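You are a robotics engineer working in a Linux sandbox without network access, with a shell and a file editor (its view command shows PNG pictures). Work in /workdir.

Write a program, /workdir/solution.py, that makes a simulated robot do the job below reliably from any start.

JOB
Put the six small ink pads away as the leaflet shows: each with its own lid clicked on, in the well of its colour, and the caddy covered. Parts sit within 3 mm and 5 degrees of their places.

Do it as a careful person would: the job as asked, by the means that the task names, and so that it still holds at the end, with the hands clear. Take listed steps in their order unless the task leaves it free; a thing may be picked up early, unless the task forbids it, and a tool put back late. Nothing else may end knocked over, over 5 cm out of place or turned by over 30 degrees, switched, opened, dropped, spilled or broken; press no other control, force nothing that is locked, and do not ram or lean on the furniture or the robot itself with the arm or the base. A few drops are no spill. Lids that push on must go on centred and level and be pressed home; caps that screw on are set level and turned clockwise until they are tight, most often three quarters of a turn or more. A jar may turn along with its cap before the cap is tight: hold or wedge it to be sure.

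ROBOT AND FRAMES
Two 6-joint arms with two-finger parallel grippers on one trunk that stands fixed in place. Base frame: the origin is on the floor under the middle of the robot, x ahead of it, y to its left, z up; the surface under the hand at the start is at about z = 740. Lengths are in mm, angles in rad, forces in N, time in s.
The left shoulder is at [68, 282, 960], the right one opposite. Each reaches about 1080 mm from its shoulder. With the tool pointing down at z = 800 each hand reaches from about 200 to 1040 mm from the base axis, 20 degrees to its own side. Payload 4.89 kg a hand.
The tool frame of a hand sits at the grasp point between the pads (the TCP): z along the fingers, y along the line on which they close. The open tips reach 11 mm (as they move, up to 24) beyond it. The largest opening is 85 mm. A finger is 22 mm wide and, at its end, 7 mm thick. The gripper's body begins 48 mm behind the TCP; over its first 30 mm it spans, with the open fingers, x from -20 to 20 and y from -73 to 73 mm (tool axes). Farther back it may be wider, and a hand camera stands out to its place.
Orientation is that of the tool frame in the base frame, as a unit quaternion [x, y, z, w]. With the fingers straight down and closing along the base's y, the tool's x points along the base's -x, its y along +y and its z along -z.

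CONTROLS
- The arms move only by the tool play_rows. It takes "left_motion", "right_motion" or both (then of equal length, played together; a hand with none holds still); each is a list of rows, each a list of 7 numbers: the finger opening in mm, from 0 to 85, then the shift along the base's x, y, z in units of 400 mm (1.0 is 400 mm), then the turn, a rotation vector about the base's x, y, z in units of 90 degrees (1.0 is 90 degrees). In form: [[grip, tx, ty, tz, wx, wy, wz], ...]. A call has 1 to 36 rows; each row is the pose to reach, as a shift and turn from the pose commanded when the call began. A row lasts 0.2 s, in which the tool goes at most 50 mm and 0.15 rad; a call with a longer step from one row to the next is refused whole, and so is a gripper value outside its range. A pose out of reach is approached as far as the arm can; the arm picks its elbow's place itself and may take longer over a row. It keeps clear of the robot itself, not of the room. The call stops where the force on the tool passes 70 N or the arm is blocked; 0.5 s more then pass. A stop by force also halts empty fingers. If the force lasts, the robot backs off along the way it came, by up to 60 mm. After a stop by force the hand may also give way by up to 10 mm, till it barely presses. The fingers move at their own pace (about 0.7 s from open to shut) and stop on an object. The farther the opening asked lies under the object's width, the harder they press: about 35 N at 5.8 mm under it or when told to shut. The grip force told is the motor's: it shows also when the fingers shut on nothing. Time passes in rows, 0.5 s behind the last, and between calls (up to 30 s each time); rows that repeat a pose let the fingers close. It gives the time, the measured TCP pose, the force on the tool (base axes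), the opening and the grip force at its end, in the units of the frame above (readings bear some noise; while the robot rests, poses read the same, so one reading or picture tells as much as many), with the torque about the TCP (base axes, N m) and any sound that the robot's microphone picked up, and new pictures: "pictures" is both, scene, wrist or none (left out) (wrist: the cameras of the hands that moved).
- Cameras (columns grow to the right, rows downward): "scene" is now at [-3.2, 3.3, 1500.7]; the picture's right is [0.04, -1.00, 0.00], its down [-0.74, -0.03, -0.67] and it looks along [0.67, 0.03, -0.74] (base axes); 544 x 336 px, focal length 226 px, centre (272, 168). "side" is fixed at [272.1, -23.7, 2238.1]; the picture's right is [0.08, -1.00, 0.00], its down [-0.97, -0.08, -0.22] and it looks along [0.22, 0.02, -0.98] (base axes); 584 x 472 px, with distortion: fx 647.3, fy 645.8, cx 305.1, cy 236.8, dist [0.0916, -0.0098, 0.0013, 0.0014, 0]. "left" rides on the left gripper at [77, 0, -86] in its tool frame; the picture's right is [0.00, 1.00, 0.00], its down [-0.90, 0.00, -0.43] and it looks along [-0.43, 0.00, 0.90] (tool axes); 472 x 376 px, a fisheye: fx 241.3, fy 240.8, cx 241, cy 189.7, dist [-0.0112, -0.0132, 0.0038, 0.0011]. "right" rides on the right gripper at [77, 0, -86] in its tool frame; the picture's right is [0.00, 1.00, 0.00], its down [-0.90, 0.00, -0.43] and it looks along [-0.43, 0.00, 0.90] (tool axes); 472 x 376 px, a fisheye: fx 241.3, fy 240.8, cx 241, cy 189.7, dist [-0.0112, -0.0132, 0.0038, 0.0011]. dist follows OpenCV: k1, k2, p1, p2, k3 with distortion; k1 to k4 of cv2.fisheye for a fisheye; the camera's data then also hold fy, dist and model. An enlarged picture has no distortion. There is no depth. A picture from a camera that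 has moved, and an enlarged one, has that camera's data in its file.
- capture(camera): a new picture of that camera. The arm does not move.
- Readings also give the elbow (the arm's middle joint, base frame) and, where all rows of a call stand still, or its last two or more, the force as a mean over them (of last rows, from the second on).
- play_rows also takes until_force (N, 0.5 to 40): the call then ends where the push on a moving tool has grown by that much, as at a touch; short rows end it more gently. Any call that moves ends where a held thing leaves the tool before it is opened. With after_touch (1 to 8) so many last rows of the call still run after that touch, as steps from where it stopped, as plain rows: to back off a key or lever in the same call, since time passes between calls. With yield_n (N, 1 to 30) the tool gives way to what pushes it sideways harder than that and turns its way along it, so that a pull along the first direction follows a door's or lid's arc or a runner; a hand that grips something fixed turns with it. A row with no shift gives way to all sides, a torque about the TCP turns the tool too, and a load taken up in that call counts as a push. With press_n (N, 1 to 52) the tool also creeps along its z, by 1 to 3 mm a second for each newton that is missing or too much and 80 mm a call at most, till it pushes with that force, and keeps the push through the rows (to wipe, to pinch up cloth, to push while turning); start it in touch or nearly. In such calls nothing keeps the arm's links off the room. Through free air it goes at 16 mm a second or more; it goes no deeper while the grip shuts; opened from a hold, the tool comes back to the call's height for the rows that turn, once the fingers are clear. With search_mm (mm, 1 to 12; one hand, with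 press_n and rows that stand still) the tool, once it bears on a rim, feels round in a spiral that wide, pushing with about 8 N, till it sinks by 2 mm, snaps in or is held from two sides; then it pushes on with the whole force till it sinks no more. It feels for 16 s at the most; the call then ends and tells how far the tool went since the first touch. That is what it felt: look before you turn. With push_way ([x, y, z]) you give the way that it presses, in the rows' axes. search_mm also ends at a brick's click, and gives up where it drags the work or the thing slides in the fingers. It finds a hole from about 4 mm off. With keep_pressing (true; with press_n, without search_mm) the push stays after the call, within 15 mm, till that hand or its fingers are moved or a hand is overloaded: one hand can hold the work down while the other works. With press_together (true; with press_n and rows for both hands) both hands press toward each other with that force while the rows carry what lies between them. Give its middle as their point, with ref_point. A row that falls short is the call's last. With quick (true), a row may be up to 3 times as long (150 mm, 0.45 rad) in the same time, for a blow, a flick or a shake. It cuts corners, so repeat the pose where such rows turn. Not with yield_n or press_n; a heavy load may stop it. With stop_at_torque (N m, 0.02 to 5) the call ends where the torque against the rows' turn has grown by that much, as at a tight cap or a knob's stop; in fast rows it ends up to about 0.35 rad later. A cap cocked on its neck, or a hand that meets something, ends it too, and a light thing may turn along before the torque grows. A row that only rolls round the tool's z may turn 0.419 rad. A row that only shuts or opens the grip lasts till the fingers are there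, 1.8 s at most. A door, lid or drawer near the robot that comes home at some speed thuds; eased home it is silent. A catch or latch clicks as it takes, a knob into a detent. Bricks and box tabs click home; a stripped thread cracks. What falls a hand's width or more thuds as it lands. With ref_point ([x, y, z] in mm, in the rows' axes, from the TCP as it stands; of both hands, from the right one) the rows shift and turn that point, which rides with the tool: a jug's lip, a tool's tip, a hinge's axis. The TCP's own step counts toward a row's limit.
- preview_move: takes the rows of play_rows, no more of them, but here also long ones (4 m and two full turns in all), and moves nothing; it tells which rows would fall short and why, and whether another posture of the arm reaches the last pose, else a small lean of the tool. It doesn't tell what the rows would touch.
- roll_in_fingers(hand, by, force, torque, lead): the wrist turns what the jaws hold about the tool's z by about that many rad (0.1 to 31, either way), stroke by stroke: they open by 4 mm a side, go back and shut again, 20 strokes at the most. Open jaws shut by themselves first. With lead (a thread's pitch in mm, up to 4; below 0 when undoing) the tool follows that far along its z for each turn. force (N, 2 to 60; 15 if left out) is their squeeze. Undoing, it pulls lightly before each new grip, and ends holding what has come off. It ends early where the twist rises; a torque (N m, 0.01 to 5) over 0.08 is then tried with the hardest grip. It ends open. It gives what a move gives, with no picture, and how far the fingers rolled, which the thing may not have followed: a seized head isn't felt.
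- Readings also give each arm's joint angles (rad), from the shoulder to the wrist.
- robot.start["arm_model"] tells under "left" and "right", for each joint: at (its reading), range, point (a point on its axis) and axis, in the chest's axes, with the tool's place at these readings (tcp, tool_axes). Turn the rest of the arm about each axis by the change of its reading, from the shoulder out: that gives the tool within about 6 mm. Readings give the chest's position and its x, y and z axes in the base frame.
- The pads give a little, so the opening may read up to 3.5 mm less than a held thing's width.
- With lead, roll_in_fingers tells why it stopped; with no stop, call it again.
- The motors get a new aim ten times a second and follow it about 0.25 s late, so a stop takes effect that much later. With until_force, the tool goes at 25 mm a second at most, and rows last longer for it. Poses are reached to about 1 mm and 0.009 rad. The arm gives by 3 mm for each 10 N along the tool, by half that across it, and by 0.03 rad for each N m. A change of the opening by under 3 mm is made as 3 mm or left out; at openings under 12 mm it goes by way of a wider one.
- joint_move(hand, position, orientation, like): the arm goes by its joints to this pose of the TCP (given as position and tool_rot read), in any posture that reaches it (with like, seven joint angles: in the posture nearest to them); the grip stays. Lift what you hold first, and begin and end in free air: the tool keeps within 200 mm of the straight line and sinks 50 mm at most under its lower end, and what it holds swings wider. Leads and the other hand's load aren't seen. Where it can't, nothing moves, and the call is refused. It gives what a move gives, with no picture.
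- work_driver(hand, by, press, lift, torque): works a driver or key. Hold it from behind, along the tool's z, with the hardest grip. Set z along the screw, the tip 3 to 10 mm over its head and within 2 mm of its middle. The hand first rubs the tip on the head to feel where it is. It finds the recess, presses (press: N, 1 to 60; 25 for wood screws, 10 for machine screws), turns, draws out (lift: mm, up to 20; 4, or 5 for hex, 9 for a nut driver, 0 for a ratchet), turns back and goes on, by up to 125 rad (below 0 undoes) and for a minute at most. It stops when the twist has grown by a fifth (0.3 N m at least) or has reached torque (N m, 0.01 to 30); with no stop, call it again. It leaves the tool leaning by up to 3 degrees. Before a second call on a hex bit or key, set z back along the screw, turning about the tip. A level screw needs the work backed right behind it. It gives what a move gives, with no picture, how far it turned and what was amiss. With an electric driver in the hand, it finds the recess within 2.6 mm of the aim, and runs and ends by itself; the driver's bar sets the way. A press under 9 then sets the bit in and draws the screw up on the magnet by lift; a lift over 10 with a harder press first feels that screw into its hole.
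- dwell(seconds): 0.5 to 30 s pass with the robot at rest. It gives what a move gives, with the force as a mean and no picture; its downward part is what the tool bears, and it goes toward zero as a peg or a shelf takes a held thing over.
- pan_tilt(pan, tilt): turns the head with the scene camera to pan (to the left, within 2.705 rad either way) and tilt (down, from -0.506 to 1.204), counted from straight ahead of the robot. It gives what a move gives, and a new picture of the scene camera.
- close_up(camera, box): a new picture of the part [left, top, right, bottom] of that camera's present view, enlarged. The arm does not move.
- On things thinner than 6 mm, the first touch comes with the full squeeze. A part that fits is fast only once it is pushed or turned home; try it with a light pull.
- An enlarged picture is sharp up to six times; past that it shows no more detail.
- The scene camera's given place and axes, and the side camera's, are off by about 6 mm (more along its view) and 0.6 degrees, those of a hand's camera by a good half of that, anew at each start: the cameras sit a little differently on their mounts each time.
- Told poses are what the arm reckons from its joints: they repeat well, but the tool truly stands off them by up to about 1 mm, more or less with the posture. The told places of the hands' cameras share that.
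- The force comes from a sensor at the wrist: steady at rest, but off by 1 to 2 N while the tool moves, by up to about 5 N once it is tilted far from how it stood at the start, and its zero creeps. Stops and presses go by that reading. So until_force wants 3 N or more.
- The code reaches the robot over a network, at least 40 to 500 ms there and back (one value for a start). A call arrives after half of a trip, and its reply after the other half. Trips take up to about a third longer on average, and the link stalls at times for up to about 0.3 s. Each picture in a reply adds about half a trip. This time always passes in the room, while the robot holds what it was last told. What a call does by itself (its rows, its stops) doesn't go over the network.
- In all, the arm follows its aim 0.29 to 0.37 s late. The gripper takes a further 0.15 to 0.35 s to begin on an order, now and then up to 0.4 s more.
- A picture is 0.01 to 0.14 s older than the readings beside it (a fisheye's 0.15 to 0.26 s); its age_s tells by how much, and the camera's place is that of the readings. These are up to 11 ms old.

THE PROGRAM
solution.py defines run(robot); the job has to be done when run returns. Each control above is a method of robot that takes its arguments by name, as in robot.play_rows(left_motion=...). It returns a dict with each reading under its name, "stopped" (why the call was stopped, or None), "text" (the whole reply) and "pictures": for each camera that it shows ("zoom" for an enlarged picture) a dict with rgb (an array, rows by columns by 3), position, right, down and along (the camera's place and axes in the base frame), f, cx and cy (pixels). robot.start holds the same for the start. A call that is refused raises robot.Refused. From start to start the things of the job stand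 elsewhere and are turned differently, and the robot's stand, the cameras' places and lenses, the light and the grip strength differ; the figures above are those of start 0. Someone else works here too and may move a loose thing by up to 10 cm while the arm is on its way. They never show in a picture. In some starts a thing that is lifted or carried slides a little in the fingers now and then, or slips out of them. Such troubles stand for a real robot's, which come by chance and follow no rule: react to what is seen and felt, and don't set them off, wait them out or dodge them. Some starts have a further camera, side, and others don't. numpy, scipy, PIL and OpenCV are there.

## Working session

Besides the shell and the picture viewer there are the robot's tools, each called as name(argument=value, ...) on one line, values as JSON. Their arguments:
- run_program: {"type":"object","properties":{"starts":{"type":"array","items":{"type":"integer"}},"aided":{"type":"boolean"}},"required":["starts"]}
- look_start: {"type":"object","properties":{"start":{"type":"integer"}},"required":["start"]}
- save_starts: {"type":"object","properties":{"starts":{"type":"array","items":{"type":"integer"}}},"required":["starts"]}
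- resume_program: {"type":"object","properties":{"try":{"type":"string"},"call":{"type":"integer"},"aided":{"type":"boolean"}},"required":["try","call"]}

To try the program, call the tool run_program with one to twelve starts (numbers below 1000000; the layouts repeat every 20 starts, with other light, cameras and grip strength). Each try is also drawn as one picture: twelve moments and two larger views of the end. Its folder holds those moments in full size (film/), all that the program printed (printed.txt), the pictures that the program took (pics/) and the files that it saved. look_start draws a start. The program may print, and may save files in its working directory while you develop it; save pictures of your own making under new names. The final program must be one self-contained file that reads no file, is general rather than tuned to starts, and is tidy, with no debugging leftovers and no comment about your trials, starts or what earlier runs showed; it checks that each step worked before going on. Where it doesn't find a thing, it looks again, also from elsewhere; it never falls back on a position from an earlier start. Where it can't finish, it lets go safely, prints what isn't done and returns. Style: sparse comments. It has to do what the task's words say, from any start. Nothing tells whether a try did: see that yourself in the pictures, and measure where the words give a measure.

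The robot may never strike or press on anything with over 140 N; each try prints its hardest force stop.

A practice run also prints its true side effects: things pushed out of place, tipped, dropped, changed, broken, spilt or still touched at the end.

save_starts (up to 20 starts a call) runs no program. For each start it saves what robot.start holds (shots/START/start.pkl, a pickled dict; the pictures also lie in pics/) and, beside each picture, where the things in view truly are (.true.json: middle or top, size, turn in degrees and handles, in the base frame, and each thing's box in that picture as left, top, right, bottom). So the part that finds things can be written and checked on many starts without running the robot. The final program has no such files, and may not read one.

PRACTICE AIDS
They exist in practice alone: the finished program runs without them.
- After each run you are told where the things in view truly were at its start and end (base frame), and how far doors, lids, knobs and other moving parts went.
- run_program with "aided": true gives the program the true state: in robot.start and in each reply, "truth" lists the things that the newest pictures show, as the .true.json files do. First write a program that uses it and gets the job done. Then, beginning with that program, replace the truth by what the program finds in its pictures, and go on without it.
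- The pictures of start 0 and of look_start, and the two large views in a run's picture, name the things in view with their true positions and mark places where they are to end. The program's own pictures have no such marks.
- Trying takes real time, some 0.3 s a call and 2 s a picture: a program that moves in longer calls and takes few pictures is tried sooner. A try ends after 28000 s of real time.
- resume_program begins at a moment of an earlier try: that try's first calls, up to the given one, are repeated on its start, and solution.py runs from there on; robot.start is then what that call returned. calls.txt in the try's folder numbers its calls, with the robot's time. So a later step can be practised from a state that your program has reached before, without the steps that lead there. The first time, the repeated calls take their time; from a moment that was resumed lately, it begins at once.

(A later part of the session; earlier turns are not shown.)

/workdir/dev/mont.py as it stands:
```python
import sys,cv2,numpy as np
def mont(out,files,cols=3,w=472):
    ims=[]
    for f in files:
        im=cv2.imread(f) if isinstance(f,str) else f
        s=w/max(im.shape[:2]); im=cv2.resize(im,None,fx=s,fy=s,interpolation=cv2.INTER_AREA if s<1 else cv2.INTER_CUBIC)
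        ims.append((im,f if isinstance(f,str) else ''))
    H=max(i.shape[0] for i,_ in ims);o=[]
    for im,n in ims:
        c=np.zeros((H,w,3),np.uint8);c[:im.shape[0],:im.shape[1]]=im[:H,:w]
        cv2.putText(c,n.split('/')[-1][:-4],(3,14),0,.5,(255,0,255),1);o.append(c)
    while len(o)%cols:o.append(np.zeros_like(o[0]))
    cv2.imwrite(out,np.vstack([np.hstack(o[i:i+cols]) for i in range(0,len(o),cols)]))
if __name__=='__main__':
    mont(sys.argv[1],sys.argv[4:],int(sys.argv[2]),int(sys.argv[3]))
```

```bash
cd /workdir && wc -l dev/main.py && sed -n 1,420p dev/main.py
```

```text
1164 dev/main.py
"""Puts six ink pads in the wells of their colours, clicks their lids on and covers the caddy.

All things are found with the hand cameras, which are first calibrated on the caddy.
Lengths are in mm. A thing's own frame has its origin under its middle and z up;
the caddy's has its origin on the wells' floor and x from the label to the back.
"""
from dataclasses import dataclass, replace
from itertools import combinations, product

import cv2
import numpy as np
from scipy.ndimage import gaussian_filter, gaussian_filter1d, map_coordinates
from scipy.optimize import least_squares, linear_sum_assignment
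from scipy.spatial.transform import Rotation

# In the leaflet's order.
HUES = {"purple": 272, "blue": 220, "green": 125, "yellow": 50, "orange": 24, "red": 355}
WELLS = {"purple": (-33, -64), "blue": (-33, 0), "green": (-33, 64),
         "yellow": (33, -64), "orange": (33, 0), "red": (33, 64)}

TABLE = 740.0
RADIUS = 20.0
FELT_RADIUS, FELT_BEVEL, SHOULDER = 15.15, 0.6, 15.0
RING_RADII = (9.0, 13.6)
DISC_RADIUS, WELL_RADIUS, DECK = 16.0, 20.75, 6.7
HALF_BOX, WALL, BOTTOM = np.array([78.9, 109.8]), 6.0, 6.0
LIP, KNOB_TOP, KNOB_RADIUS = 6.0, 32.0, 12.7
HEIGHT = {"pad": 22.4, "lid": 12.0, "well": 0.0, "caddy": 34.8, "cover": 10.0}

TIP = 22.4
SHUT_TIP = np.array([11, 0, 23.8])
TIP_ABOVE_FOOT = {"pad": 6.5, "lid": 1.8, "cover": 13.0}
WIDTH = {"pad": 2 * RADIUS, "lid": 2 * RADIUS, "cover": 2 * KNOB_RADIUS}
LEAN = 15.0  # degrees; the far wells are out of reach of an upright hand
HOVER = 55.0

UP = np.array([0.0, 0.0, 1.0])
LEVEL = Rotation.identity()


class Trouble(Exception):
    """A step can't be finished."""


class Dropped(Exception):
    """The held thing has left the fingers."""


# ---------------------------------------------------------------- geometry

def unit(v):
    return v / np.linalg.norm(v, axis=-1, keepdims=True)


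def wrap(angle, period=360.0):
    return (angle + period / 2) % period - period / 2


def apart(a, b):
    """Distance seen from above."""
    return float(np.linalg.norm(a[:2] - b[:2]))


def about_z(degrees):
    return Rotation.from_euler("z", degrees, degrees=True)


def tilt_to(axis):
    return Rotation.align_vectors([axis], [UP])[0]


def degrees_between(a, b):
    return np.degrees((a * b.inv()).magnitude())


def hand_rot(yaw, lean):
    """Fingers down and leaning away from the hand's camera; at yaw 0 that is on the robot's side."""
    return Rotation.from_euler("ZY", [yaw, 180 - lean], degrees=True)


def arc(radius, z, start=0.0, end=360.0, middle=(0, 0)):
    a = np.radians(np.linspace(start, end, int(abs(end - start) / 9), endpoint=False))
    return np.column_stack([middle[0] + radius * np.cos(a), middle[1] + radius * np.sin(a), np.full_like(a, z)])


def box_sides(half, z):
    corners = [np.array([i * half[0], j * half[1], z]) for i, j in ((1, -1), (1, 1), (-1, 1), (-1, -1))]
    return [np.linspace(a, b, 36)[2:-2] for a, b in zip(corners, corners[1:] + corners[:1])]


@dataclass(frozen=True, eq=False)
class Thing:
    kind: str
    colour: str
    foot: np.ndarray
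    rot: Rotation = LEVEL

    def __str__(self):
        return f"{self.colour} {self.kind}".strip()

    def at(self, local):
        return self.foot + self.rot.apply(local)

    @property
    def axis(self):
        return self.rot.apply(UP)

    @property
    def top(self):
        return self.foot + self.axis * HEIGHT[self.kind]

    @property
    def tilt(self):
        return np.degrees(np.arccos(min(self.axis[2], 1.0)))

    @property
    def yaw(self):
        x, y, _ = self.rot.apply([1, 0, 0])
        return np.degrees(np.arctan2(y, x))

    @property
    def is_round(self):
        return self.kind not in ("caddy", "cover")

    def moved(self, change):
        """Shifted, and turned about the middle of its top."""
        rot = Rotation.from_rotvec(change[3:]) * self.rot
        return replace(self, foot=self.top + change[:3] - rot.apply(UP) * HEIGHT[self.kind], rot=rot)

    def with_axis(self, axis):
        turn = Rotation.align_vectors([axis], [self.axis])[0]
        return self.moved(np.r_[0, 0, 0, turn.as_rotvec()])

    def bounds(self, margin):
        half = (np.full(2, RADIUS) if self.is_round else HALF_BOX) + margin
        return self.at([(i * half[0], j * half[1], z) for i, j, z in product((-1, 1), (-1, 1), (0, HEIGHT[self.kind]))])

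    def gap(self, points):
        """How far the nearest point stays beside or above it."""
        p = self.rot.inv().apply(points - self.foot)
        if self.is_round:
            aside = np.hypot(p[:, 0], p[:, 1]) - RADIUS
        else:
            aside = (np.abs(p[:, :2]) - HALF_BOX).max(1)
        if self.kind == "caddy":
            aside = np.maximum(aside, -aside - WALL)
        return np.maximum(aside, p[:, 2] - HEIGHT[self.kind]).min()


# ---------------------------------------------------------------- seeing

class View:
    """A picture with its camera; mount corrects the told place (mm) and axes (rad) in the camera's frame."""

    def __init__(self, picture, mount):
        self.rgb = picture["rgb"]
        self.focal = np.array([picture["f"], picture.get("fy", picture["f"])])
        self.middle = np.array([picture["cx"], picture["cy"]])
        self.dist = picture["dist"] if picture.get("model") == "fisheye" else None
        told = np.column_stack([picture[k] for k in ("right", "down", "along")])
        self.eye = picture["position"] + told @ mount[:3]
        self.axes = told @ Rotation.from_rotvec(mount[3:]).as_matrix()
        self.hand = picture.get("hand")

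    def bend(self, angle):
        return angle * (1 + sum(k * angle ** (2 * i + 2) for i, k in enumerate(self.dist)))

    def project(self, points):
        c = (points - self.eye) @ self.axes
        if self.dist is None:
            return self.middle + self.focal * c[..., :2] / np.maximum(c[..., 2:], 1.0)
        off = np.linalg.norm(c[..., :2], axis=-1, keepdims=True) + 1e-9
        return self.middle + self.focal * c[..., :2] / off * self.bend(np.minimum(np.arctan2(off, c[..., 2:]), 1.4))

    def rays(self, pixels):
        xy = (pixels - self.middle) / self.focal
        off = np.linalg.norm(xy, axis=-1, keepdims=True) + 1e-9
        angle = np.arctan(off)
        if self.dist is not None:
            angle = off = np.minimum(off, 1.4)
            for _ in range(6):
                angle = angle + off - self.bend(angle)
        return np.concatenate([unit(xy + 1e-12) * np.sin(angle), np.cos(angle)], -1) @ self.axes.T

    def shows(self, points):
        """Which points are in the picture and not behind the hand."""
        pixels = self.project(points)
        shown = ((pixels > 2) & (pixels < np.array(self.rgb.shape[1::-1]) - 3)).all(-1)
        if self.dist is not None:
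            shown &= np.linalg.norm((pixels - self.middle) / self.focal, axis=-1) < 1.0
        pos, rot, opening = self.hand
        eye, ray = (self.eye - pos) @ rot.as_matrix(), (points - self.eye) @ rot.as_matrix()
        for x in (12, 0, -12):
            part = (x - eye[0]) / np.minimum(ray[..., 0], -1e-6)
            out, z = np.abs(eye[1] + part * ray[..., 1]) - opening / 2, eye[2] + part * ray[..., 2]
            shown &= (part > 1) | (z > TIP + 2) | (out > 50) | (out < -1) & (z > -32)
        return shown

    def sample(self, pixels):
        at = [pixels[..., 1], pixels[..., 0]]
        return np.stack([map_coordinates(self.rgb[..., k], at, np.float32, 1, "nearest") for k in range(3)], -1)

    def colours(self, points):
        return self.sample(self.project(points))


def hue_saturation(rgb):
    rgb = np.asarray(rgb, np.float32)
    hsv = cv2.cvtColor(rgb.reshape(-1, 1, 3), cv2.COLOR_RGB2HSV).reshape(rgb.shape)
    return hsv[..., 0], hsv[..., 1] * hsv[..., 2] / (hsv[..., 2] + 12)


def vividness(hue, saturation, wanted):
    return saturation * np.clip(1.6 - np.abs(wrap(hue - wanted)) / 18, 0, 1)


def whiteness(rgb):
    return rgb.min(-1)


def brightness(rgb):
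    return rgb.mean(-1)


def name_of(hue):
    return min(HUES, key=lambda name: abs(wrap(hue - HUES[name])))


def hue_of(view, thing):
    radius = 5.0 if thing.kind == "lid" else 10.0
    return float(hue_saturation(np.median(view.colours(thing.at(arc(radius, HEIGHT[thing.kind]))), 0))[0])


def outline(thing, view, empty=()):
    """Edges in the thing's frame, each with the colour that lies on its left, seen from above."""
    def well(colour, middle):
        return [(arc(DISC_RADIUS, 0, middle=middle), colour), (arc(WELL_RADIUS, DECK, 360, 0, middle), "white")]

    top = HEIGHT[thing.kind]
    if thing.kind == "lid":
        return [(arc(RING_RADII[0], top, 360, 0), "white"), (arc(RING_RADII[1], top), "white")]
    if thing.kind == "pad":
        rim = arc(FELT_RADIUS, top)
        facing = np.maximum(rim[:, :2] @ unit(thing.rot.inv().apply(view.eye - thing.top)[:2]) / FELT_RADIUS, 0)
        rim[:, :2] *= 1 - FELT_BEVEL / FELT_RADIUS * np.sqrt(facing[:, None])
        return [(rim, thing.colour)]
    if thing.kind == "well":
        return well(thing.colour, (0, 0))
    edges = [(side, "light") for side in box_sides(HALF_BOX, top)]
    return edges + [edge for colour in empty for edge in well(colour, WELLS[colour])]


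def amount_of(colour, profiles):
    """How much of a colour each sample has, in linear light, where blur doesn't shift an edge."""
    light = profiles ** 2.2
    light = 150 * light / (light.mean((1, 2), keepdims=True) + 300)
    if colour in HUES:
        return light @ np.cos(np.radians(HUES[colour] - np.array([0, 120, 240])))
    return whiteness(light) if colour == "white" else brightness(light)


def trace(view, thing, reach, empty=()):
    """Seeks the outline within reach (mm): its points in view, where each was found, and the way across."""
    pixels_per_mm = view.focal[0] / np.linalg.norm(thing.top - view.eye)
    span = max(reach * pixels_per_mm, 1.5) + 2
    steps = np.arange(-span, span, 0.25)
    found = []
    for local, colour in outline(thing, view, empty):
        pixels = view.project(thing.at(local))
        along = unit(np.gradient(pixels, axis=0) + 1e-9)
        across = np.column_stack([-along[:, 1], along[:, 0]])
        lines = pixels[:, None] + across[:, None] * steps[:, None]
        profile = amount_of(colour, np.mean([view.sample(lines + k * along[:, None]) for k in (-1.5, 0, 1.5)], 0))
        fall = -4 * gaussian_filter1d(profile, 4, axis=1, order=1)[:, 7:-7]
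        peak = fall.argmax(1)
        if thing.kind == "pad":  # the felt's top ends at the first edge, its side at the second
            peak = ((fall[:, :-1] > fall[:, 1:]) & (fall[:, :-1] > 0.3 * fall.max(1, keepdims=True))).argmax(1)
        clear = (fall.max(1) > 2.5) & (peak > 0) & (peak < fall.shape[1] - 1)
        shown = view.shows(thing.at(local))
        edge = pixels + across * steps[7 + peak, None]
        found.append((local[shown], edge[shown], across[shown], clear[shown]))
    return [np.concatenate(column) for column in zip(*found)]


def misses(view, thing, traced):
    local, edge, across, clear = traced
    return np.where(clear, ((view.project(thing.at(local)) - edge) * across).sum(1), 5.0) if len(local) else clear * 1.0


def fit(view, guess, reaches, height=8.0, tilt=0.2, empty=()):
    """Moves the guess onto its outline; height and tilt say how sure it is. Also gives the share that matched."""
    slack = np.array([20, 20, height, tilt, tilt, 1e-3 if guess.is_round else 0.2])
    pixels_per_mm = view.focal[0] / np.linalg.norm(guess.top - view.eye)
    change, share = np.zeros(6), 0.0
    for reach in reaches:
        traced = trace(view, guess.moved(change), reach, empty)
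        if traced[3].sum() < 20:
            return guess, 0.0
        scale = max(0.5, 0.1 * reach * pixels_per_mm)

        def residuals(x):
            miss = misses(view, guess.moved(x), traced) / scale
            return np.r_[np.sign(miss) * np.sqrt(np.log1p(miss ** 2)), x / slack]

        change = least_squares(residuals, change, x_scale=slack, max_nfev=12).x
        share = np.mean(np.abs(misses(view, guess.moved(change), traced)) < max(1.0, 0.25 * pixels_per_mm))
    return guess.moved(change), share


def ellipse_points(ellipse, scale=1.0):
    (u, v), (a, b), angle = ellipse
    t = np.linspace(0, 2 * np.pi, 24, endpoint=False)
    z = complex(u, v) + scale / 2 * (a * np.cos(t) + 1j * b * np.sin(t)) * np.exp(1j * np.radians(angle))
    return np.column_stack([z.real, z.imag])


def find_ellipses(view):
    """Outlines of round patches in one of the six colours, one for each patch."""
    hue, saturation = hue_saturation(cv2.GaussianBlur(view.rgb.astype(np.float32), (0, 0), 0.7))
    found = []
    for wanted in HUES.values():
        strength = vividness(hue, saturation, wanted)
        for level in np.arange(0.07, 0.85, 0.06):
            contours, tree = cv2.findContours((strength > level).astype(np.uint8), cv2.RETR_CCOMP, cv2.CHAIN_APPROX_NONE)
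            for contour, links in zip(contours, tree[0] if contours else []):
                if links[3] >= 0 or len(contour) < 16:
                    continue
                (u, v), (a, b), angle = cv2.fitEllipse(contour)
                if not 4 < a <= b < 3.5 * a or cv2.contourArea(contour) < 0.7 * a * b:
                    continue
                z = (contour[:, 0] @ [1, 1j] - complex(u, v)) * np.exp(-1j * np.radians(angle))
                if np.std(np.hypot(2 * z.real / a, 2 * z.imag / b)) < 0.025 + 0.7 / a:
                    ellipse = ((u, v), (a + 1, b + 1), angle)
                    inner, outer = (vividness(*hue_saturation(view.sample(ellipse_points(ellipse, s))), wanted)
                                    for s in (0.8, 1.2))
                    found.append((np.mean(inner - outer), ellipse))
    kept = []
    for contrast, ellipse in sorted(found, reverse=True):
        if contrast > 0.04 and not any(np.hypot(*np.subtract(ellipse[0], other[0])) < 0.2 * other[1][1]
                                       and 0.75 < ellipse[1][1] / other[1][1] < 1.33 for other in kept):
            kept.append(ellipse)
    return kept


def guess_from(view, ellipse):
    """The pad or lid whose felt or middle dot this would be."""
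    middle, between, beyond = (view.sample(ellipse_points(ellipse, s)) for s in (0.6, 1.26, 1.85))
    hue, saturation = hue_saturation(np.median(middle, 0))
    if np.mean(vividness(*hue_saturation(middle), hue) > 0.6 * saturation) < 0.8:
        return []
    rays = view.rays(ellipse_points(ellipse))
    ray = unit(rays.mean(0))
    _, spread, ways = np.linalg.svd(rays / (rays @ ray)[:, None] - ray)
    long, short = spread[:2] * np.sqrt(2 / len(rays))
    axes = [-ray * short / long + sign * ways[1] * np.sqrt(1 - (short / long) ** 2) for sign in (1, -1)]
    axis = unit(max(axes, key=lambda a: a[2]))
    ringed = np.mean(whiteness(between) > np.maximum(whiteness(beyond), whiteness(middle)) + 2) > 0.5
    guesses = []
    for kind, radius in [("lid", RING_RADII[0])] * int(ringed) + [("pad", FELT_RADIUS + 0.2)]:
        top = view.eye + ray * radius / long
        guesses.append(Thing(kind, name_of(hue), top - axis * HEIGHT[kind], tilt_to(axis)))
    return guesses


def at_height(view, thing, z):
    """The thing, slid along the line of sight until its foot is at z."""
    ray = thing.top - view.eye
    return replace(thing, foot=thing.foot + ray * (z - thing.foot[2]) / ray[2])


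def sight(view, ceiling=TABLE + 70):
    """All pads and lids in a picture; an empty well looks like a low pad."""
    seen = []
    for ellipse in find_ellipses(view):
        for guess in guess_from(view, ellipse):
            leeway = 0.12 * np.linalg.norm(guess.top - view.eye)
            if TABLE + 10 - leeway < guess.top[2] < ceiling + leeway and guess.tilt < 50:
                thing, share = fit(view, guess, (2.0, 1.0))
                if share > 0.7:
                    seen.append(at_height(view, thing, np.clip(thing.foot[2], TABLE, TABLE + 10)))
                    break
    lids = [thing for thing in seen if thing.kind == "lid"]
    return [thing for thing in seen if thing.kind == "lid" or not any(
        np.linalg.norm(unit(thing.top - view.eye) - unit(lid.top - view.eye)) * np.linalg.norm(lid.top - view.eye) < 12
        for lid in lids)]


def spot(view, guess, within, tilt=0.2):
    """Measures a pad, lid or well that is expected near the guess."""
    starts = [guess]
    for ellipse in find_ellipses(view):
        for other in guess_from(view, ellipse):
            if (other.kind == "lid") == (guess.kind == "lid") and np.linalg.norm(other.top - guess.top) < within + 12:
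                start = replace(guess, foot=guess.foot + other.top - guess.top)
                starts.append(start.with_axis(other.axis) if tilt > 0.1 else start)
    thing, share = max((fit(view, start, (3.0, 1.5, 0.8, 0.5), tilt=tilt) for start in starts), key=lambda f: f[1])
    if share < 0.6 or np.linalg.norm(thing.top - guess.top) > within:
        return None
    return thing


def settle(view, thing, axis, degrees):
    """Fits again with the expected axis where the measured one is too near to tell from it."""
    if thing.axis @ axis < np.cos(np.radians(degrees)):
        return thing
    return fit(view, thing.with_axis(axis), (0.8, 0.5), tilt=1e-4)[0]


def match_caddy(things, floor):
    """The caddy, from the pattern of its wells or of what sits in them."""
    best, caddy = 3, None
    for a, b in combinations(things, 2):
        seen, known = complex(*(b.top - a.top)[:2]), complex(*WELLS[b.colour]) - complex(*WELLS[a.colour])
        if abs(known) < 80 or abs(abs(seen) / abs(known) - 1) > 0.12:
            continue
        turn = seen / known
        middle = complex(*a.top[:2]) - turn * complex(*WELLS[a.colour])
        offs = {}
        for thing in things:
            off = abs(middle + turn * complex(*WELLS[thing.colour]) - complex(*thing.top[:2]))
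```

```bash
cd /workdir && cat /tmp/t.py; cat dev/util.py; cat dev/padset.py
```

```text
import sys; sys.path.insert(0,'dev')
from padset import *
import main
D=padset(['runs/012_start0','runs/013_start0','runs/013_start1','runs/013_start2'])
P=dict(R=15.2,b=.3,zb=19.15,ref=8,eps=20)
def outline(thing,view,empty=()):
    rim=arc(P['R'],22.4)
    facing=rim[:,:2]@unit(thing.rot.inv().apply(view.eye-thing.top)[:2])/P['R']
    near=np.degrees(np.arctan2(*thing.rot.inv().apply(view.eye-thing.foot)[1::-1]))
    far=arc(P['R'],22.4,near+90,near+279);far[:,:2]*=1-P['b']/P['R']*np.sin(np.linspace(0,np.pi,len(far)))[:,None]
    return [(far,thing.colour),(arc(P['R'],P['zb'],near-81,near+90),thing.colour)]
def trace(view, thing, reach, empty=()):
    ppm = view.focal[0] / np.linalg.norm(thing.top - view.eye)
    span = max(reach * ppm, 1.5) + 2
    steps = np.arange(-span, span, 0.25)
    found = []
    for local, colour in outline(thing, view, empty):
        pixels = view.project(thing.at(local))
        along = unit(np.gradient(pixels, axis=0) + 1e-9)
        across = np.column_stack([-along[:, 1], along[:, 0]])
        lines = pixels[:, None] + across[:, None] * steps[:, None]
        rgb=np.mean([view.sample(lines + k * along[:, None]) for k in (-1.5, 0, 1.5)], 0)
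        profile = 400*(rgb@np.cos(np.radians(HUES[colour] - np.array([0, 120, 240]))))/(rgb.sum(-1)+P['eps'])
        fall = -4 * gaussian_filter1d(profile, 4, axis=1, order=1)[:, 7:-7]
        peak = fall.argmax(1)
        clear = (fall.max(1) > 1.2) & (peak > 0) & (peak < fall.shape[1] - 1)
        if P['ref']:
            g=np.linalg.norm(gaussian_filter1d(rgb**2.2,4,axis=1,order=1),axis=-1)[:,7:-7]
            w=np.exp(-.5*((np.arange(g.shape[1])-peak[:,None])/P['ref'])**2)
            peak=(g*w).argmax(1) if not P.get('mul') else (g**P['mul']*np.maximum(fall,0)).argmax(1)
        shown = view.shows(thing.at(local))
        edge = pixels + across * steps[7 + peak, None]
        found.append((local[shown], edge[shown], across[shown], clear[shown]))
    return [np.concatenate(column) for column in zip(*found)]
main.trace=trace
def ev(show=False,**k):
    P.update(k);o={}
    for R,n,v,t0,tag in D:
        t,s=fit(v,t0,(3,1.5,.8,.5));u=settle(v,t,t0.axis,10)
        d=np.linalg.norm(u.top-v.eye)/(v.eye[2]-u.top[2]);w=unit((u.top-v.eye)*[1,1,0])
        row=[(t.axis-t0.axis)@w*57,(u.foot[2]-t0.foot[2])*d,(t.foot[2]-t0.foot[2])*d,s]
        o.setdefault(tag,[]).append(row)
        if show:print(R[5:],n,t0.colour,tag,np.array(row))
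    print(P)
    for tag,a in o.items(): a=np.array(a);print('   ',tag,len(a),np.median(a,0),a.std(0),a[:,3].min().round(2))
if __name__=='__main__':
    ev(ref=0);ev(ref=8);ev(ref=16);ev(ref=8,mul=1);ev(ref=8,mul=2)
import sys,json,glob,pickle,re,os
sys.path.insert(0,'/workdir/dev')
from main import *
from mont import mont
np.set_printoptions(precision=2,suppress=True,linewidth=200)
def loadpic(f):
    f=f.replace('.png','');d=json.load(open(f+'.json'))
    d={k:(np.array(v) if isinstance(v,list) else v) for k,v in d.items()}
    d['rgb']=cv2.imread(f+'.png')[:,:,::-1].copy();return d
def mounts(run):
    m={}
    for l in open(run+'/printed.txt'):
        r=re.search(r'(left|right) mount (\[.*?\])',l)
        if r:m[r[1]]=np.array(eval(r[2]))/[1,1,1,1e3,1e3,1e3]
    return m
def draw(v,things,empty=(),s=2):
    im=cv2.resize(v.rgb[:,:,::-1],None,fx=s,fy=s)
    for t in things:
        if t is None: continue
        for P,m in outline(t,v,empty):
            for u in v.project(t.at(P)): cv2.circle(im,(int((u[0]+.5)*s),int((u[1]+.5)*s)),1,(255,0,255),-1)
        u=v.project(t.top);cv2.putText(im,f'{t.colour[:1]}{t.kind[0]}{t.foot[2]:.0f}',(int(u[0]*s)+12,int(u[1]*s)-12),0,.6,(0,0,0),2)
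    return im
def pics(run): return [f for f in sorted(glob.glob(run+'/pics/*.png')) if not f.split('/')[-1].startswith('000_')]
class Mock:
    def __init__(s,n): s.start=pickle.load(open(f'/workdir/shots/{n}/start.pkl','rb'))

def views(run):
    """all pictures of a run as Views (final mounts)"""
    L=pickle.load(open(run+'/log.pkl','rb'));m=mounts(run);fs=pics(run)
    class V:
        log=L;files=fs
        def pic(s,n): return {**loadpic(fs[n]),'hand':(L[n]['pos'],Rotation.from_quat(L[n]['quat']),L[n]['opening'])}
        def __getitem__(s,n): return View(s.pic(n),m.get(L[n]['arm'],np.zeros(6)))
        def __len__(s): return len(L)
    return V()
import sys; sys.path.insert(0,'/workdir/dev')
from util import *
def padset(runs,kind='pad'):
    D=[]
    for R in runs:
        V=views(R);last=None
        for l in open(R+'/printed.txt'):
            r=re.search(r'\[(\d+)\]\s+saw (\w+) (\w+) at \[(.*?)\] tilt (\S+)',l)
            if r:
                last=None
                if r[3]!=kind or float(r[5])>6: continue
                col=r[2];p=np.array(r[4].split(),float);z=min((740,748,754 if kind=='pad' else 769),key=lambda z:abs(z-p[2]+.8))
                t=at_height(V[int(r[1])],Thing(kind,col,p),z);last=t;D.append((R,int(r[1]),V[int(r[1])],t,'hover' if z<750 else 'seated'))
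            r=re.search(r'\[(\d+)\]\s+standing',l)
            if r and last:
                n=int(r[1]);D.append((R,n,V[n],last,'standing'));L0=V.log[n];r0=Rotation.from_quat(L0['quat'])
            r=re.search(r'\[(\d+)\]\s+in hand',l)
            if r and last:
                n=int(r[1]);L=V.log[n];turn=Rotation.from_quat(L['quat'])*r0.inv()
                D.append((R,n,V[n],replace(last,foot=L['pos']+turn.apply(last.foot-L0['pos']),rot=turn),'held'))
    return D
```

```bash
cd /workdir && sed -n 420,800p dev/main.py
```

```text
            off = abs(middle + turn * complex(*WELLS[thing.colour]) - complex(*thing.top[:2]))
            offs[thing.colour] = min(off, offs.get(thing.colour, np.inf))
        score = sum(1 - off / 40 for off in offs.values() if off < 10)
        if score > best:
            best = score
            caddy = Thing("caddy", "", np.array([middle.real, middle.imag, floor]), about_z(np.degrees(np.angle(turn))))
    return caddy


def plate_contrast(view, cover):
    """Along the cover's edge, where in view: how much darker it is just outside."""
    def grey(margins):
        return np.array([brightness(view.colours(cover.at(np.vstack(box_sides(HALF_BOX + m, HEIGHT["cover"])))))
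                         for m in margins]) + 10

    shown = view.shows(cover.at(np.vstack(box_sides(HALF_BOX, HEIGHT["cover"]))))
    return np.log(grey((-5, -10)).min(0) / grey((3, 7)).min(0))[shown]


def cover_likeness(view, cover):
    knob, plate = (np.median(view.colours(cover.at(ring)), 0) for ring in (arc(4, KNOB_TOP - 10), arc(45, HEIGHT["cover"])))
    contrast = plate_contrast(view, cover)
    if brightness(knob) > 0.9 * brightness(plate) or abs(wrap(hue_saturation(plate)[0] - 35)) > 30 or cover.tilt > 25:
        return 0.0
    return np.sum(contrast > 0.13) / max(len(contrast), 70)


def find_cover(view, feet):
    """The cover, as a light plate round a dark knob with its foot at about one of these heights, and its likeness."""
    cell, knob = 3.0, feet[0] + KNOB_TOP - 12
    offsets = np.arange(-330, 331, cell)
    grid = np.stack([*np.meshgrid(view.eye[0] + offsets, view.eye[1] + offsets), np.full((len(offsets),) * 2, knob)], -1)
    grey = cv2.GaussianBlur(brightness(view.colours(grid)), (0, 0), 1.5)
    ring = cv2.circle(np.zeros((29, 29), np.uint8), (14, 14), 14, 1)
    darkness = cv2.erode(grey, ring) / (grey + 10) * view.shows(grid)
    peaks = np.argwhere((darkness == cv2.dilate(darkness, np.ones((15, 15)))) & (darkness > 1.05))
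    found = [(None, 0.0)]
    for peak, foot in product(sorted(peaks, key=lambda p: -darkness[tuple(p)])[:4], feet):
        ray = grid[tuple(peak)] - view.eye
        middle = view.eye + ray * (foot + KNOB_TOP - 12 - view.eye[2]) / ray[2] - (KNOB_TOP - 12) * UP
        guess = max((Thing("cover", "", middle, about_z(yaw)) for yaw in range(-90, 90, 4)),
                    key=lambda cover: np.clip(plate_contrast(view, cover), -0.1, 0.3).sum())
        cover, share = fit(view, guess, (14, 8, 4, 2, 1))
        found.append((cover, min(share, cover_likeness(view, cover))))
    return max(found, key=lambda entry: entry[1])


def calibrate(pictures, caddy):
    """The camera's mount and the caddy that best explain several views of the empty caddy."""
    slack = np.array([8, 8, 8, 0.01, 0.01, 0.01, 20, 20, 10, 0.01, 0.01, 0.2])
    x = np.zeros(12)
    for reach in (7, 5, 3, 2, 0.9, 0.9):
        traces = [trace(View(picture, x[:6]), caddy.moved(x[6:]), reach, HUES) for picture in pictures]

        def all_misses(x):
            return np.concatenate([misses(View(picture, x[:6]), caddy.moved(x[6:]), traced)
                                   for picture, traced in zip(pictures, traces)])

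        x = least_squares(lambda x: np.r_[all_misses(x), x / slack], x, x_scale=slack,
                          loss="cauchy", f_scale=0.4 * reach, max_nfev=15).x
    share = min(np.mean(np.abs(misses(View(picture, x[:6]), caddy.moved(x[6:]), traced)) < 1.0)
                for picture, traced in zip(pictures, traces))
    return x[:6], caddy.moved(x[6:]), share


# ---------------------------------------------------------------- moving

def hand_points(opening):
    """Points on the outside of the fingers, their links and the camera, in the tool frame."""
    fingers = [(x * wide, side * (opening / 2 + out), TIP - back)
               for back, out, wide in ((0, 0, 11), (0, 7, 11), (9, 13, 11), (25, 13, 11), (42, 16, 14), (44, 32, 14))
               for x in (-1, 0, 1) for side in (-1, 1)]
    camera = [(77 + x, y, -70) for x in (-20, 0, 20) for y in (-25, 0, 25)]
    return np.array(fingers + camera)


class Arm:
    def __init__(self, robot, name):
        self.robot, self.name, self.side = robot, name, 1 if name == "left" else -1
        self.pivot = np.add(robot.start["chest position"], robot.start["arm_model"][name]["point"][0])
        self.mount = np.zeros(6)
        self.grip = 85.0
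        self.held = None
        self.snapped = False
        self.bias = {"pad": np.zeros(2), "lid": np.zeros(2)}
        self.read(robot.start)
        self.aim, self.aim_rot = self.pos, self.rot
        self.first = View(robot.start["pictures"][name], self.mount), self.pos, self.rot

    def read(self, reply):
        self.pos = np.array(reply[self.name + "_position"], float)
        self.rot = Rotation.from_quat(reply[self.name + "_tool_rot"])
        self.force = np.array(reply[self.name + "_force"], float)
        self.opening = reply[self.name + "_opening"]
        self.snapped |= any(word in str(reply.get("heard")) for word in ("snap", "click"))

    def spare_reach(self, pos, rot):
        """How much farther upper arm and forearm could stretch at this pose."""
        along = rot.apply(UP)
        wrist = pos - 242 * along - self.pivot
        heading = np.arctan2(wrist[1], wrist[0]) + self.side * np.arcsin(134 / max(np.hypot(*wrist[:2]), 135))
        out = np.array([np.cos(heading), np.sin(heading), 0])
        link = unit(np.cross(np.cross(UP, out), along))
        end = wrist - 100 * link * np.sign(link @ out)
        return min(817 - np.hypot(end @ out, end[2]), pos[1] * self.side + 280)

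    def move(self, *legs, grip=None, step=40.0, rest=0, touch=None):
        """Goes through (position, rotation) pairs; tells whether it got to the end."""
        self.grip = self.grip if grip is None else float(grip)
        poses, (pos, rot) = [], (self.aim, self.aim_rot)
        for goal, goal_rot in legs:
            turn = (goal_rot * rot.inv()).as_rotvec()
            count = int(np.ceil(max(np.linalg.norm(goal - pos) / step, np.linalg.norm(turn) / 0.13)))
            poses += [(pos + (goal - pos) * k / count, Rotation.from_rotvec(turn * k / count) * rot)
                      for k in range(1, count + 1)]
            pos, rot = goal, goal_rot
        poses += [(pos, rot)] * max(rest, not poses)
        return all(self.play(poses[i:i + 36], touch) for i in range(0, len(poses), 36))

    def play(self, poses, touch):
        rows = [[self.grip, *((pos - self.aim) / 400).tolist(),
                 *((rot * self.aim_rot.inv()).as_rotvec() / (np.pi / 2)).tolist()] for pos, rot in poses]
        reply = self.robot.play_rows(**{self.name + "_motion": rows}, **({"until_force": touch} if touch else {}))
        self.read(reply)
        # Rows count from the commanded pose, which the noisy readings only nudge unless the call ended early.
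        self.aim, self.aim_rot = poses[-1]
        miss, turn = self.pos - self.aim, (self.rot * self.aim_rot.inv()).as_rotvec()
        pressing = self.force[2] > 3 and not reply["stopped"]
        if not pressing:
            self.aim = self.aim + miss * np.where(np.abs(miss) > 1.5, 1.0, 0.2)
            self.aim_rot = Rotation.from_rotvec(turn * (1.0 if np.linalg.norm(turn) > 0.02 else 0.2)) * self.aim_rot
        if self.held and self.opening < WIDTH[self.held.kind] - 6:
            self.held = None
            raise Dropped
        return not reply["stopped"] and (pressing or (np.linalg.norm(miss) < 3 and np.linalg.norm(turn) < 0.03))

    def shift(self, by, **options):
        return self.move((self.aim + by, self.aim_rot), **options)

    def feel_to(self, pos):
        """Goes slowly towards pos; tells whether it touched something."""
        far = np.linalg.norm(pos - self.aim) > 25
        return not self.move((pos, self.aim_rot), step=4.0 if far else 2.0, touch=4.0)

    def travel(self, pos, rot, safe, grip=None):
        """Up to the safe height, across and down; tells whether it got there."""
        for _ in range(2):
            here, there = (np.array([*p[:2], max(p[2], safe)]) for p in (self.aim, pos))
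            near = apart(self.aim, pos) < 20 and degrees_between(rot, self.aim_rot) < 10
            legs = [] if near else [(here, self.aim_rot), (there, rot)]
            if self.move(*legs, (pos, rot), grip=grip, step=30.0 if self.held else 42.0, rest=2):
                return True
        return False

    def picture(self, around=None):
        """The whole view of the hand's camera, or an enlarged one that holds these points."""
        self.robot.__dict__["n"] = self.robot.__dict__.get("n", -1) + 1
        print(f"   [{self.robot.n}]", end="")
        box = None
        if around is not None:
            view, pos, rot = self.first
            pixels = view.project(pos + (rot * self.rot.inv()).apply(around - self.pos))
            middle, half = (pixels.max(0) + pixels.min(0)) / 2, np.maximum(np.ptp(pixels, axis=0) / 2, 40)
            box = np.clip([middle - half, middle + half], 0, view.rgb.shape[1::-1])
        if box is not None and np.ptp(box, axis=0).min() > 30:
            reply, name = self.robot.close_up(camera=self.name, box=[int(v) for v in box.ravel()]), "zoom"
        else:
            reply, name = self.robot.capture(camera=self.name), self.name
        before = self.pos
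        if self.name + "_position" in reply:
            self.read(reply)
        LOG.append(dict(arm=self.name, pos=self.pos, quat=self.rot.as_quat(), opening=self.opening, mount=self.mount, drift=self.pos - before))
        return {**reply["pictures"][name], "hand": (self.pos, self.rot, self.opening)}

    def look(self, around=None):
        return View(self.picture(around), self.mount)

    def take(self, thing):
        """Notes where a thing sits in the fingers."""
        self.held = replace(thing, foot=self.rot.inv().apply(thing.foot - self.pos), rot=self.rot.inv() * thing.rot)

    def load(self):
        return replace(self.held, foot=self.pos + self.rot.apply(self.held.foot), rot=self.rot * self.held.rot)

    def pose_for(self, foot, yaw):
        """The pose that stands the held thing level at foot."""
        rot = hand_rot(yaw, LEAN)
        rot = tilt_to(rot.apply(self.held.axis)).inv() * rot
        return foot - rot.apply(self.held.foot), rot

    @property
    def yaw(self):
        x, y, _ = self.aim_rot.apply([0, 1, 0])
        return np.degrees(np.arctan2(-x, y))

    def let_go(self):
        width, self.held = WIDTH[self.held.kind], None
        self.move(grip=width + 7)


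@dataclass
class Grasp:
    arm: Arm
    pos: np.ndarray
    rot: Rotation
    opening: float
    hover: np.ndarray


def grasp_pose(thing, yaw, lean):
    """The pose with the fingers' lower corner just above what the thing stands in."""
    rot = tilt_to(thing.axis) * hand_rot(yaw, lean)
    contact = thing.foot + thing.axis * (TIP_ABOVE_FOOT[thing.kind] + 7 * np.sin(np.radians(lean)))
    return contact - rot.apply([4, 0, TIP]), rot


def likeliest_offset(expected, missed):
    """Where to try next, ahead of and beside the place seen; depth makes the first less sure."""
    grid = np.stack(np.meshgrid(*[np.arange(-3.5, 3.6, 0.25)] * 2), -1)
    belief = (1 + ((grid / [1.6, 1.0]) ** 2).sum(-1)) ** -3
    for miss in missed:
        belief *= 1 - 0.85 * np.exp(-(np.linalg.norm(expected + grid - miss, axis=-1) / 0.8) ** 4)
    return expected + grid.reshape(-1, 2)[gaussian_filter(belief, 1.5).argmax()]


# ---------------------------------------------------------------- the job

class Job:
    def __init__(self, robot):
        self.robot = robot
        self.arms = [Arm(robot, "left"), Arm(robot, "right")]
        self.active = None
        self.caddy = None
        self.things = {}
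        self.done = set()
        self.snags = []

    # ------------------------------------------------------------ places

    @property
    def floor(self):
        return self.caddy.foot[2] if self.caddy else TABLE + 14

    @property
    def safe(self):
        return self.floor + HEIGHT["caddy"] + 52

    def seat(self, kind, colour):
        """Where a thing's foot belongs."""
        if kind == "cover":
            return self.caddy.at([0, 0, HEIGHT["caddy"] - LIP])
        return self.caddy.at([*WELLS[colour], SHOULDER if kind == "lid" else 0])

    def is_seated(self, thing):
        seat = self.seat(thing.kind, thing.colour)
        return apart(thing.foot, seat) < 4 and abs(thing.foot[2] - seat[2]) < 2.5 and thing.tilt < 4

    def others(self, thing):
        known = [other for key, other in self.things.items() if key != (thing.kind, thing.colour)]
        return [other for other in known + self.snags + [self.caddy] if apart(other.foot, thing.foot) < 320]

    def set_caddy(self, caddy):
        self.caddy = caddy
        for key in self.done:
            self.things[key] = Thing(*key, self.seat(*key))

    def use(self, arm):
        if self.active not in (arm, None):
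            self.park(self.active)
        self.active = arm
        return arm

    def park(self, arm):
        arm.travel(np.array([450.0, 520 * arm.side, TABLE + 280]), hand_rot(0, 0), self.safe)

    def go_look(self, arm, pos, rot):
        """Goes as near to a viewing pose as the arm reaches well."""
        for _ in range(60):
            if arm.spare_reach(pos, rot) > 15:
                break
            pos = pos + 8 * unit((arm.pivot - pos) * [1, 1, 0])
        return self.use(arm).travel(pos, rot, self.safe, grip=None if arm.held else 85)

    # ------------------------------------------------------------ finding

    def scan(self, arm, turned=False):
        """Pictures of the arm's half of the table."""
        stops = ([(560, 420, 50, 0), (740, 380, -50, 0), (720, 140, 50, 0), (520, 120, -50, 0)] if turned else
                 [(540, 340, 0, 0), (730, 340, 0, 8), (710, 80, 0, 8), (540, 80, 0, 0)])
        pictures = []
        for x, y, yaw, lean in stops:
            self.go_look(arm, np.array([x, y * arm.side, TABLE + 220]), hand_rot(yaw, lean))
            pictures.append(arm.picture())
        return pictures

    def note(self, views):
        """Updates the map from wide views; near and repeated sightings count most."""
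        sightings = [(np.linalg.norm(thing.top - view.eye), replace(thing, colour=name_of(hue_of(view, thing))))
                     for view in views for thing in sight(view)]
        groups = []
        for distance, thing in sorted(sightings, key=lambda sighting: sighting[0]):
            if distance < 480 and not self.is_well(thing):
                group = next((g for g in groups if str(g[0]) == str(thing) and apart(g[0].top, thing.top) < 25), None)
                if group is None:
                    groups.append(group := [thing, 0.0])
                group[1] += distance ** -2
        for thing, _ in sorted(groups, key=lambda group: group[1]):
            if (thing.kind, thing.colour) not in self.done:
                self.things[thing.kind, thing.colour] = thing

    def is_well(self, thing):
        return thing.kind == "pad" and self.caddy.gap(thing.top[None]) < 90 and any(
            apart(thing.top, self.seat("pad", colour)) < 25 for colour in HUES)

    def over_well(self, thing):
        return apart(thing.top, self.seat("pad", thing.colour)) < 10

    def note_cover(self, views, feet):
        cover, likeness = max((find_cover(view, feet) for view in views), key=lambda entry: entry[1])
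        print(f"   cover likeness {likeness:.2f}")
        if likeness > 0.55:
            self.things["cover", ""] = cover

    def survey(self, turned):
        views = [View(picture, arm.mount) for arm in self.arms for picture in self.scan(arm, turned)]
        self.note(views)
        return views

    def get_ready(self):
        self.park(self.arms[1])
        scans = []
        for arm in self.arms:
            for attempt in range(4):
                pictures = self.scan(arm, turned=attempt % 2)
                scans += [(picture, arm) for picture in pictures]
                for picture in pictures:
                    self.caddy = match_caddy(sight(View(picture, arm.mount)), self.floor) or self.caddy
                if self.caddy and self.calibrate(arm):
                    break
            else:
                raise Trouble("the caddy isn't to be seen clearly")
        views = [View(picture, arm.mount) for picture, arm in scans]
        self.note(views)
        self.note_cover(views[::-1], [self.floor - BOTTOM])

    def calibrate(self, arm):
        pictures = []
        for back, up, yaw, lean in ((60, 130, 0, 25), (0, 90, 0, LEAN), (25, 125, 65 * arm.side, 0),
                                    (25, 125, -65 * arm.side, 0), (40, 150, 0, -5)):
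            self.go_look(arm, self.caddy.foot + [-back, 0, up], hand_rot(yaw, lean))
            pictures.append(arm.picture(self.caddy.bounds(0)))
        rough = match_caddy(sight(View(pictures[-1], arm.mount)), self.floor) or self.caddy
        mount, caddy, share = calibrate(pictures, rough)
        print(f"{arm.name} mount {np.round(mount * [1, 1, 1, 1e3, 1e3, 1e3], 2).tolist()} caddy {caddy.foot.round(1)} {caddy.yaw:.1f} share {share:.2f}")
        if share < 0.55:
            return False
        arm.mount = mount
        self.caddy = caddy.with_axis(UP) if caddy.tilt < 1 else caddy
        return True

    def find_caddy(self, arm):
        """Measures the caddy anew, looking from further places until it is found."""
        empty = [colour for colour in HUES if ("pad", colour) not in self.done]
        for back, aside, up in ((35, 0, 140), (60, 0, 220), (60, 110, 200), (60, -110, 200), (170, 0, 220)):
            self.go_look(arm, self.caddy.foot + [-back, aside, up], hand_rot(0, 5))
            view = arm.look()
            for guess in filter(None, (match_caddy(sight(view), self.floor), self.caddy)):
                caddy, share = fit(view, guess, (7, 4, 2, 1), height=0.5, tilt=0.002, empty=empty)
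                if share > 0.55:
                    self.set_caddy(caddy)
                    return
        raise Trouble("the caddy isn't to be seen")

    def search(self, kind, colour):
        """Looks for a thing round its last known place, then all over the table."""
        key, last = (kind, colour), self.things.pop((kind, colour), None)
        feet = [self.floor - BOTTOM, self.floor + 12, self.floor + 28]
        looks = [] if last is None else [(0, 170, 0), (-40, 170, 60), (-40, 170, -60)]
        for ahead, up, yaw in looks:
            pos = np.array([last.foot[0] + ahead, last.foot[1], self.floor + up])
            arm = max(self.arms, key=lambda a: min(a.spare_reach(pos, hand_rot(yaw, 5)), 20) + 5 * (a is self.active))
```

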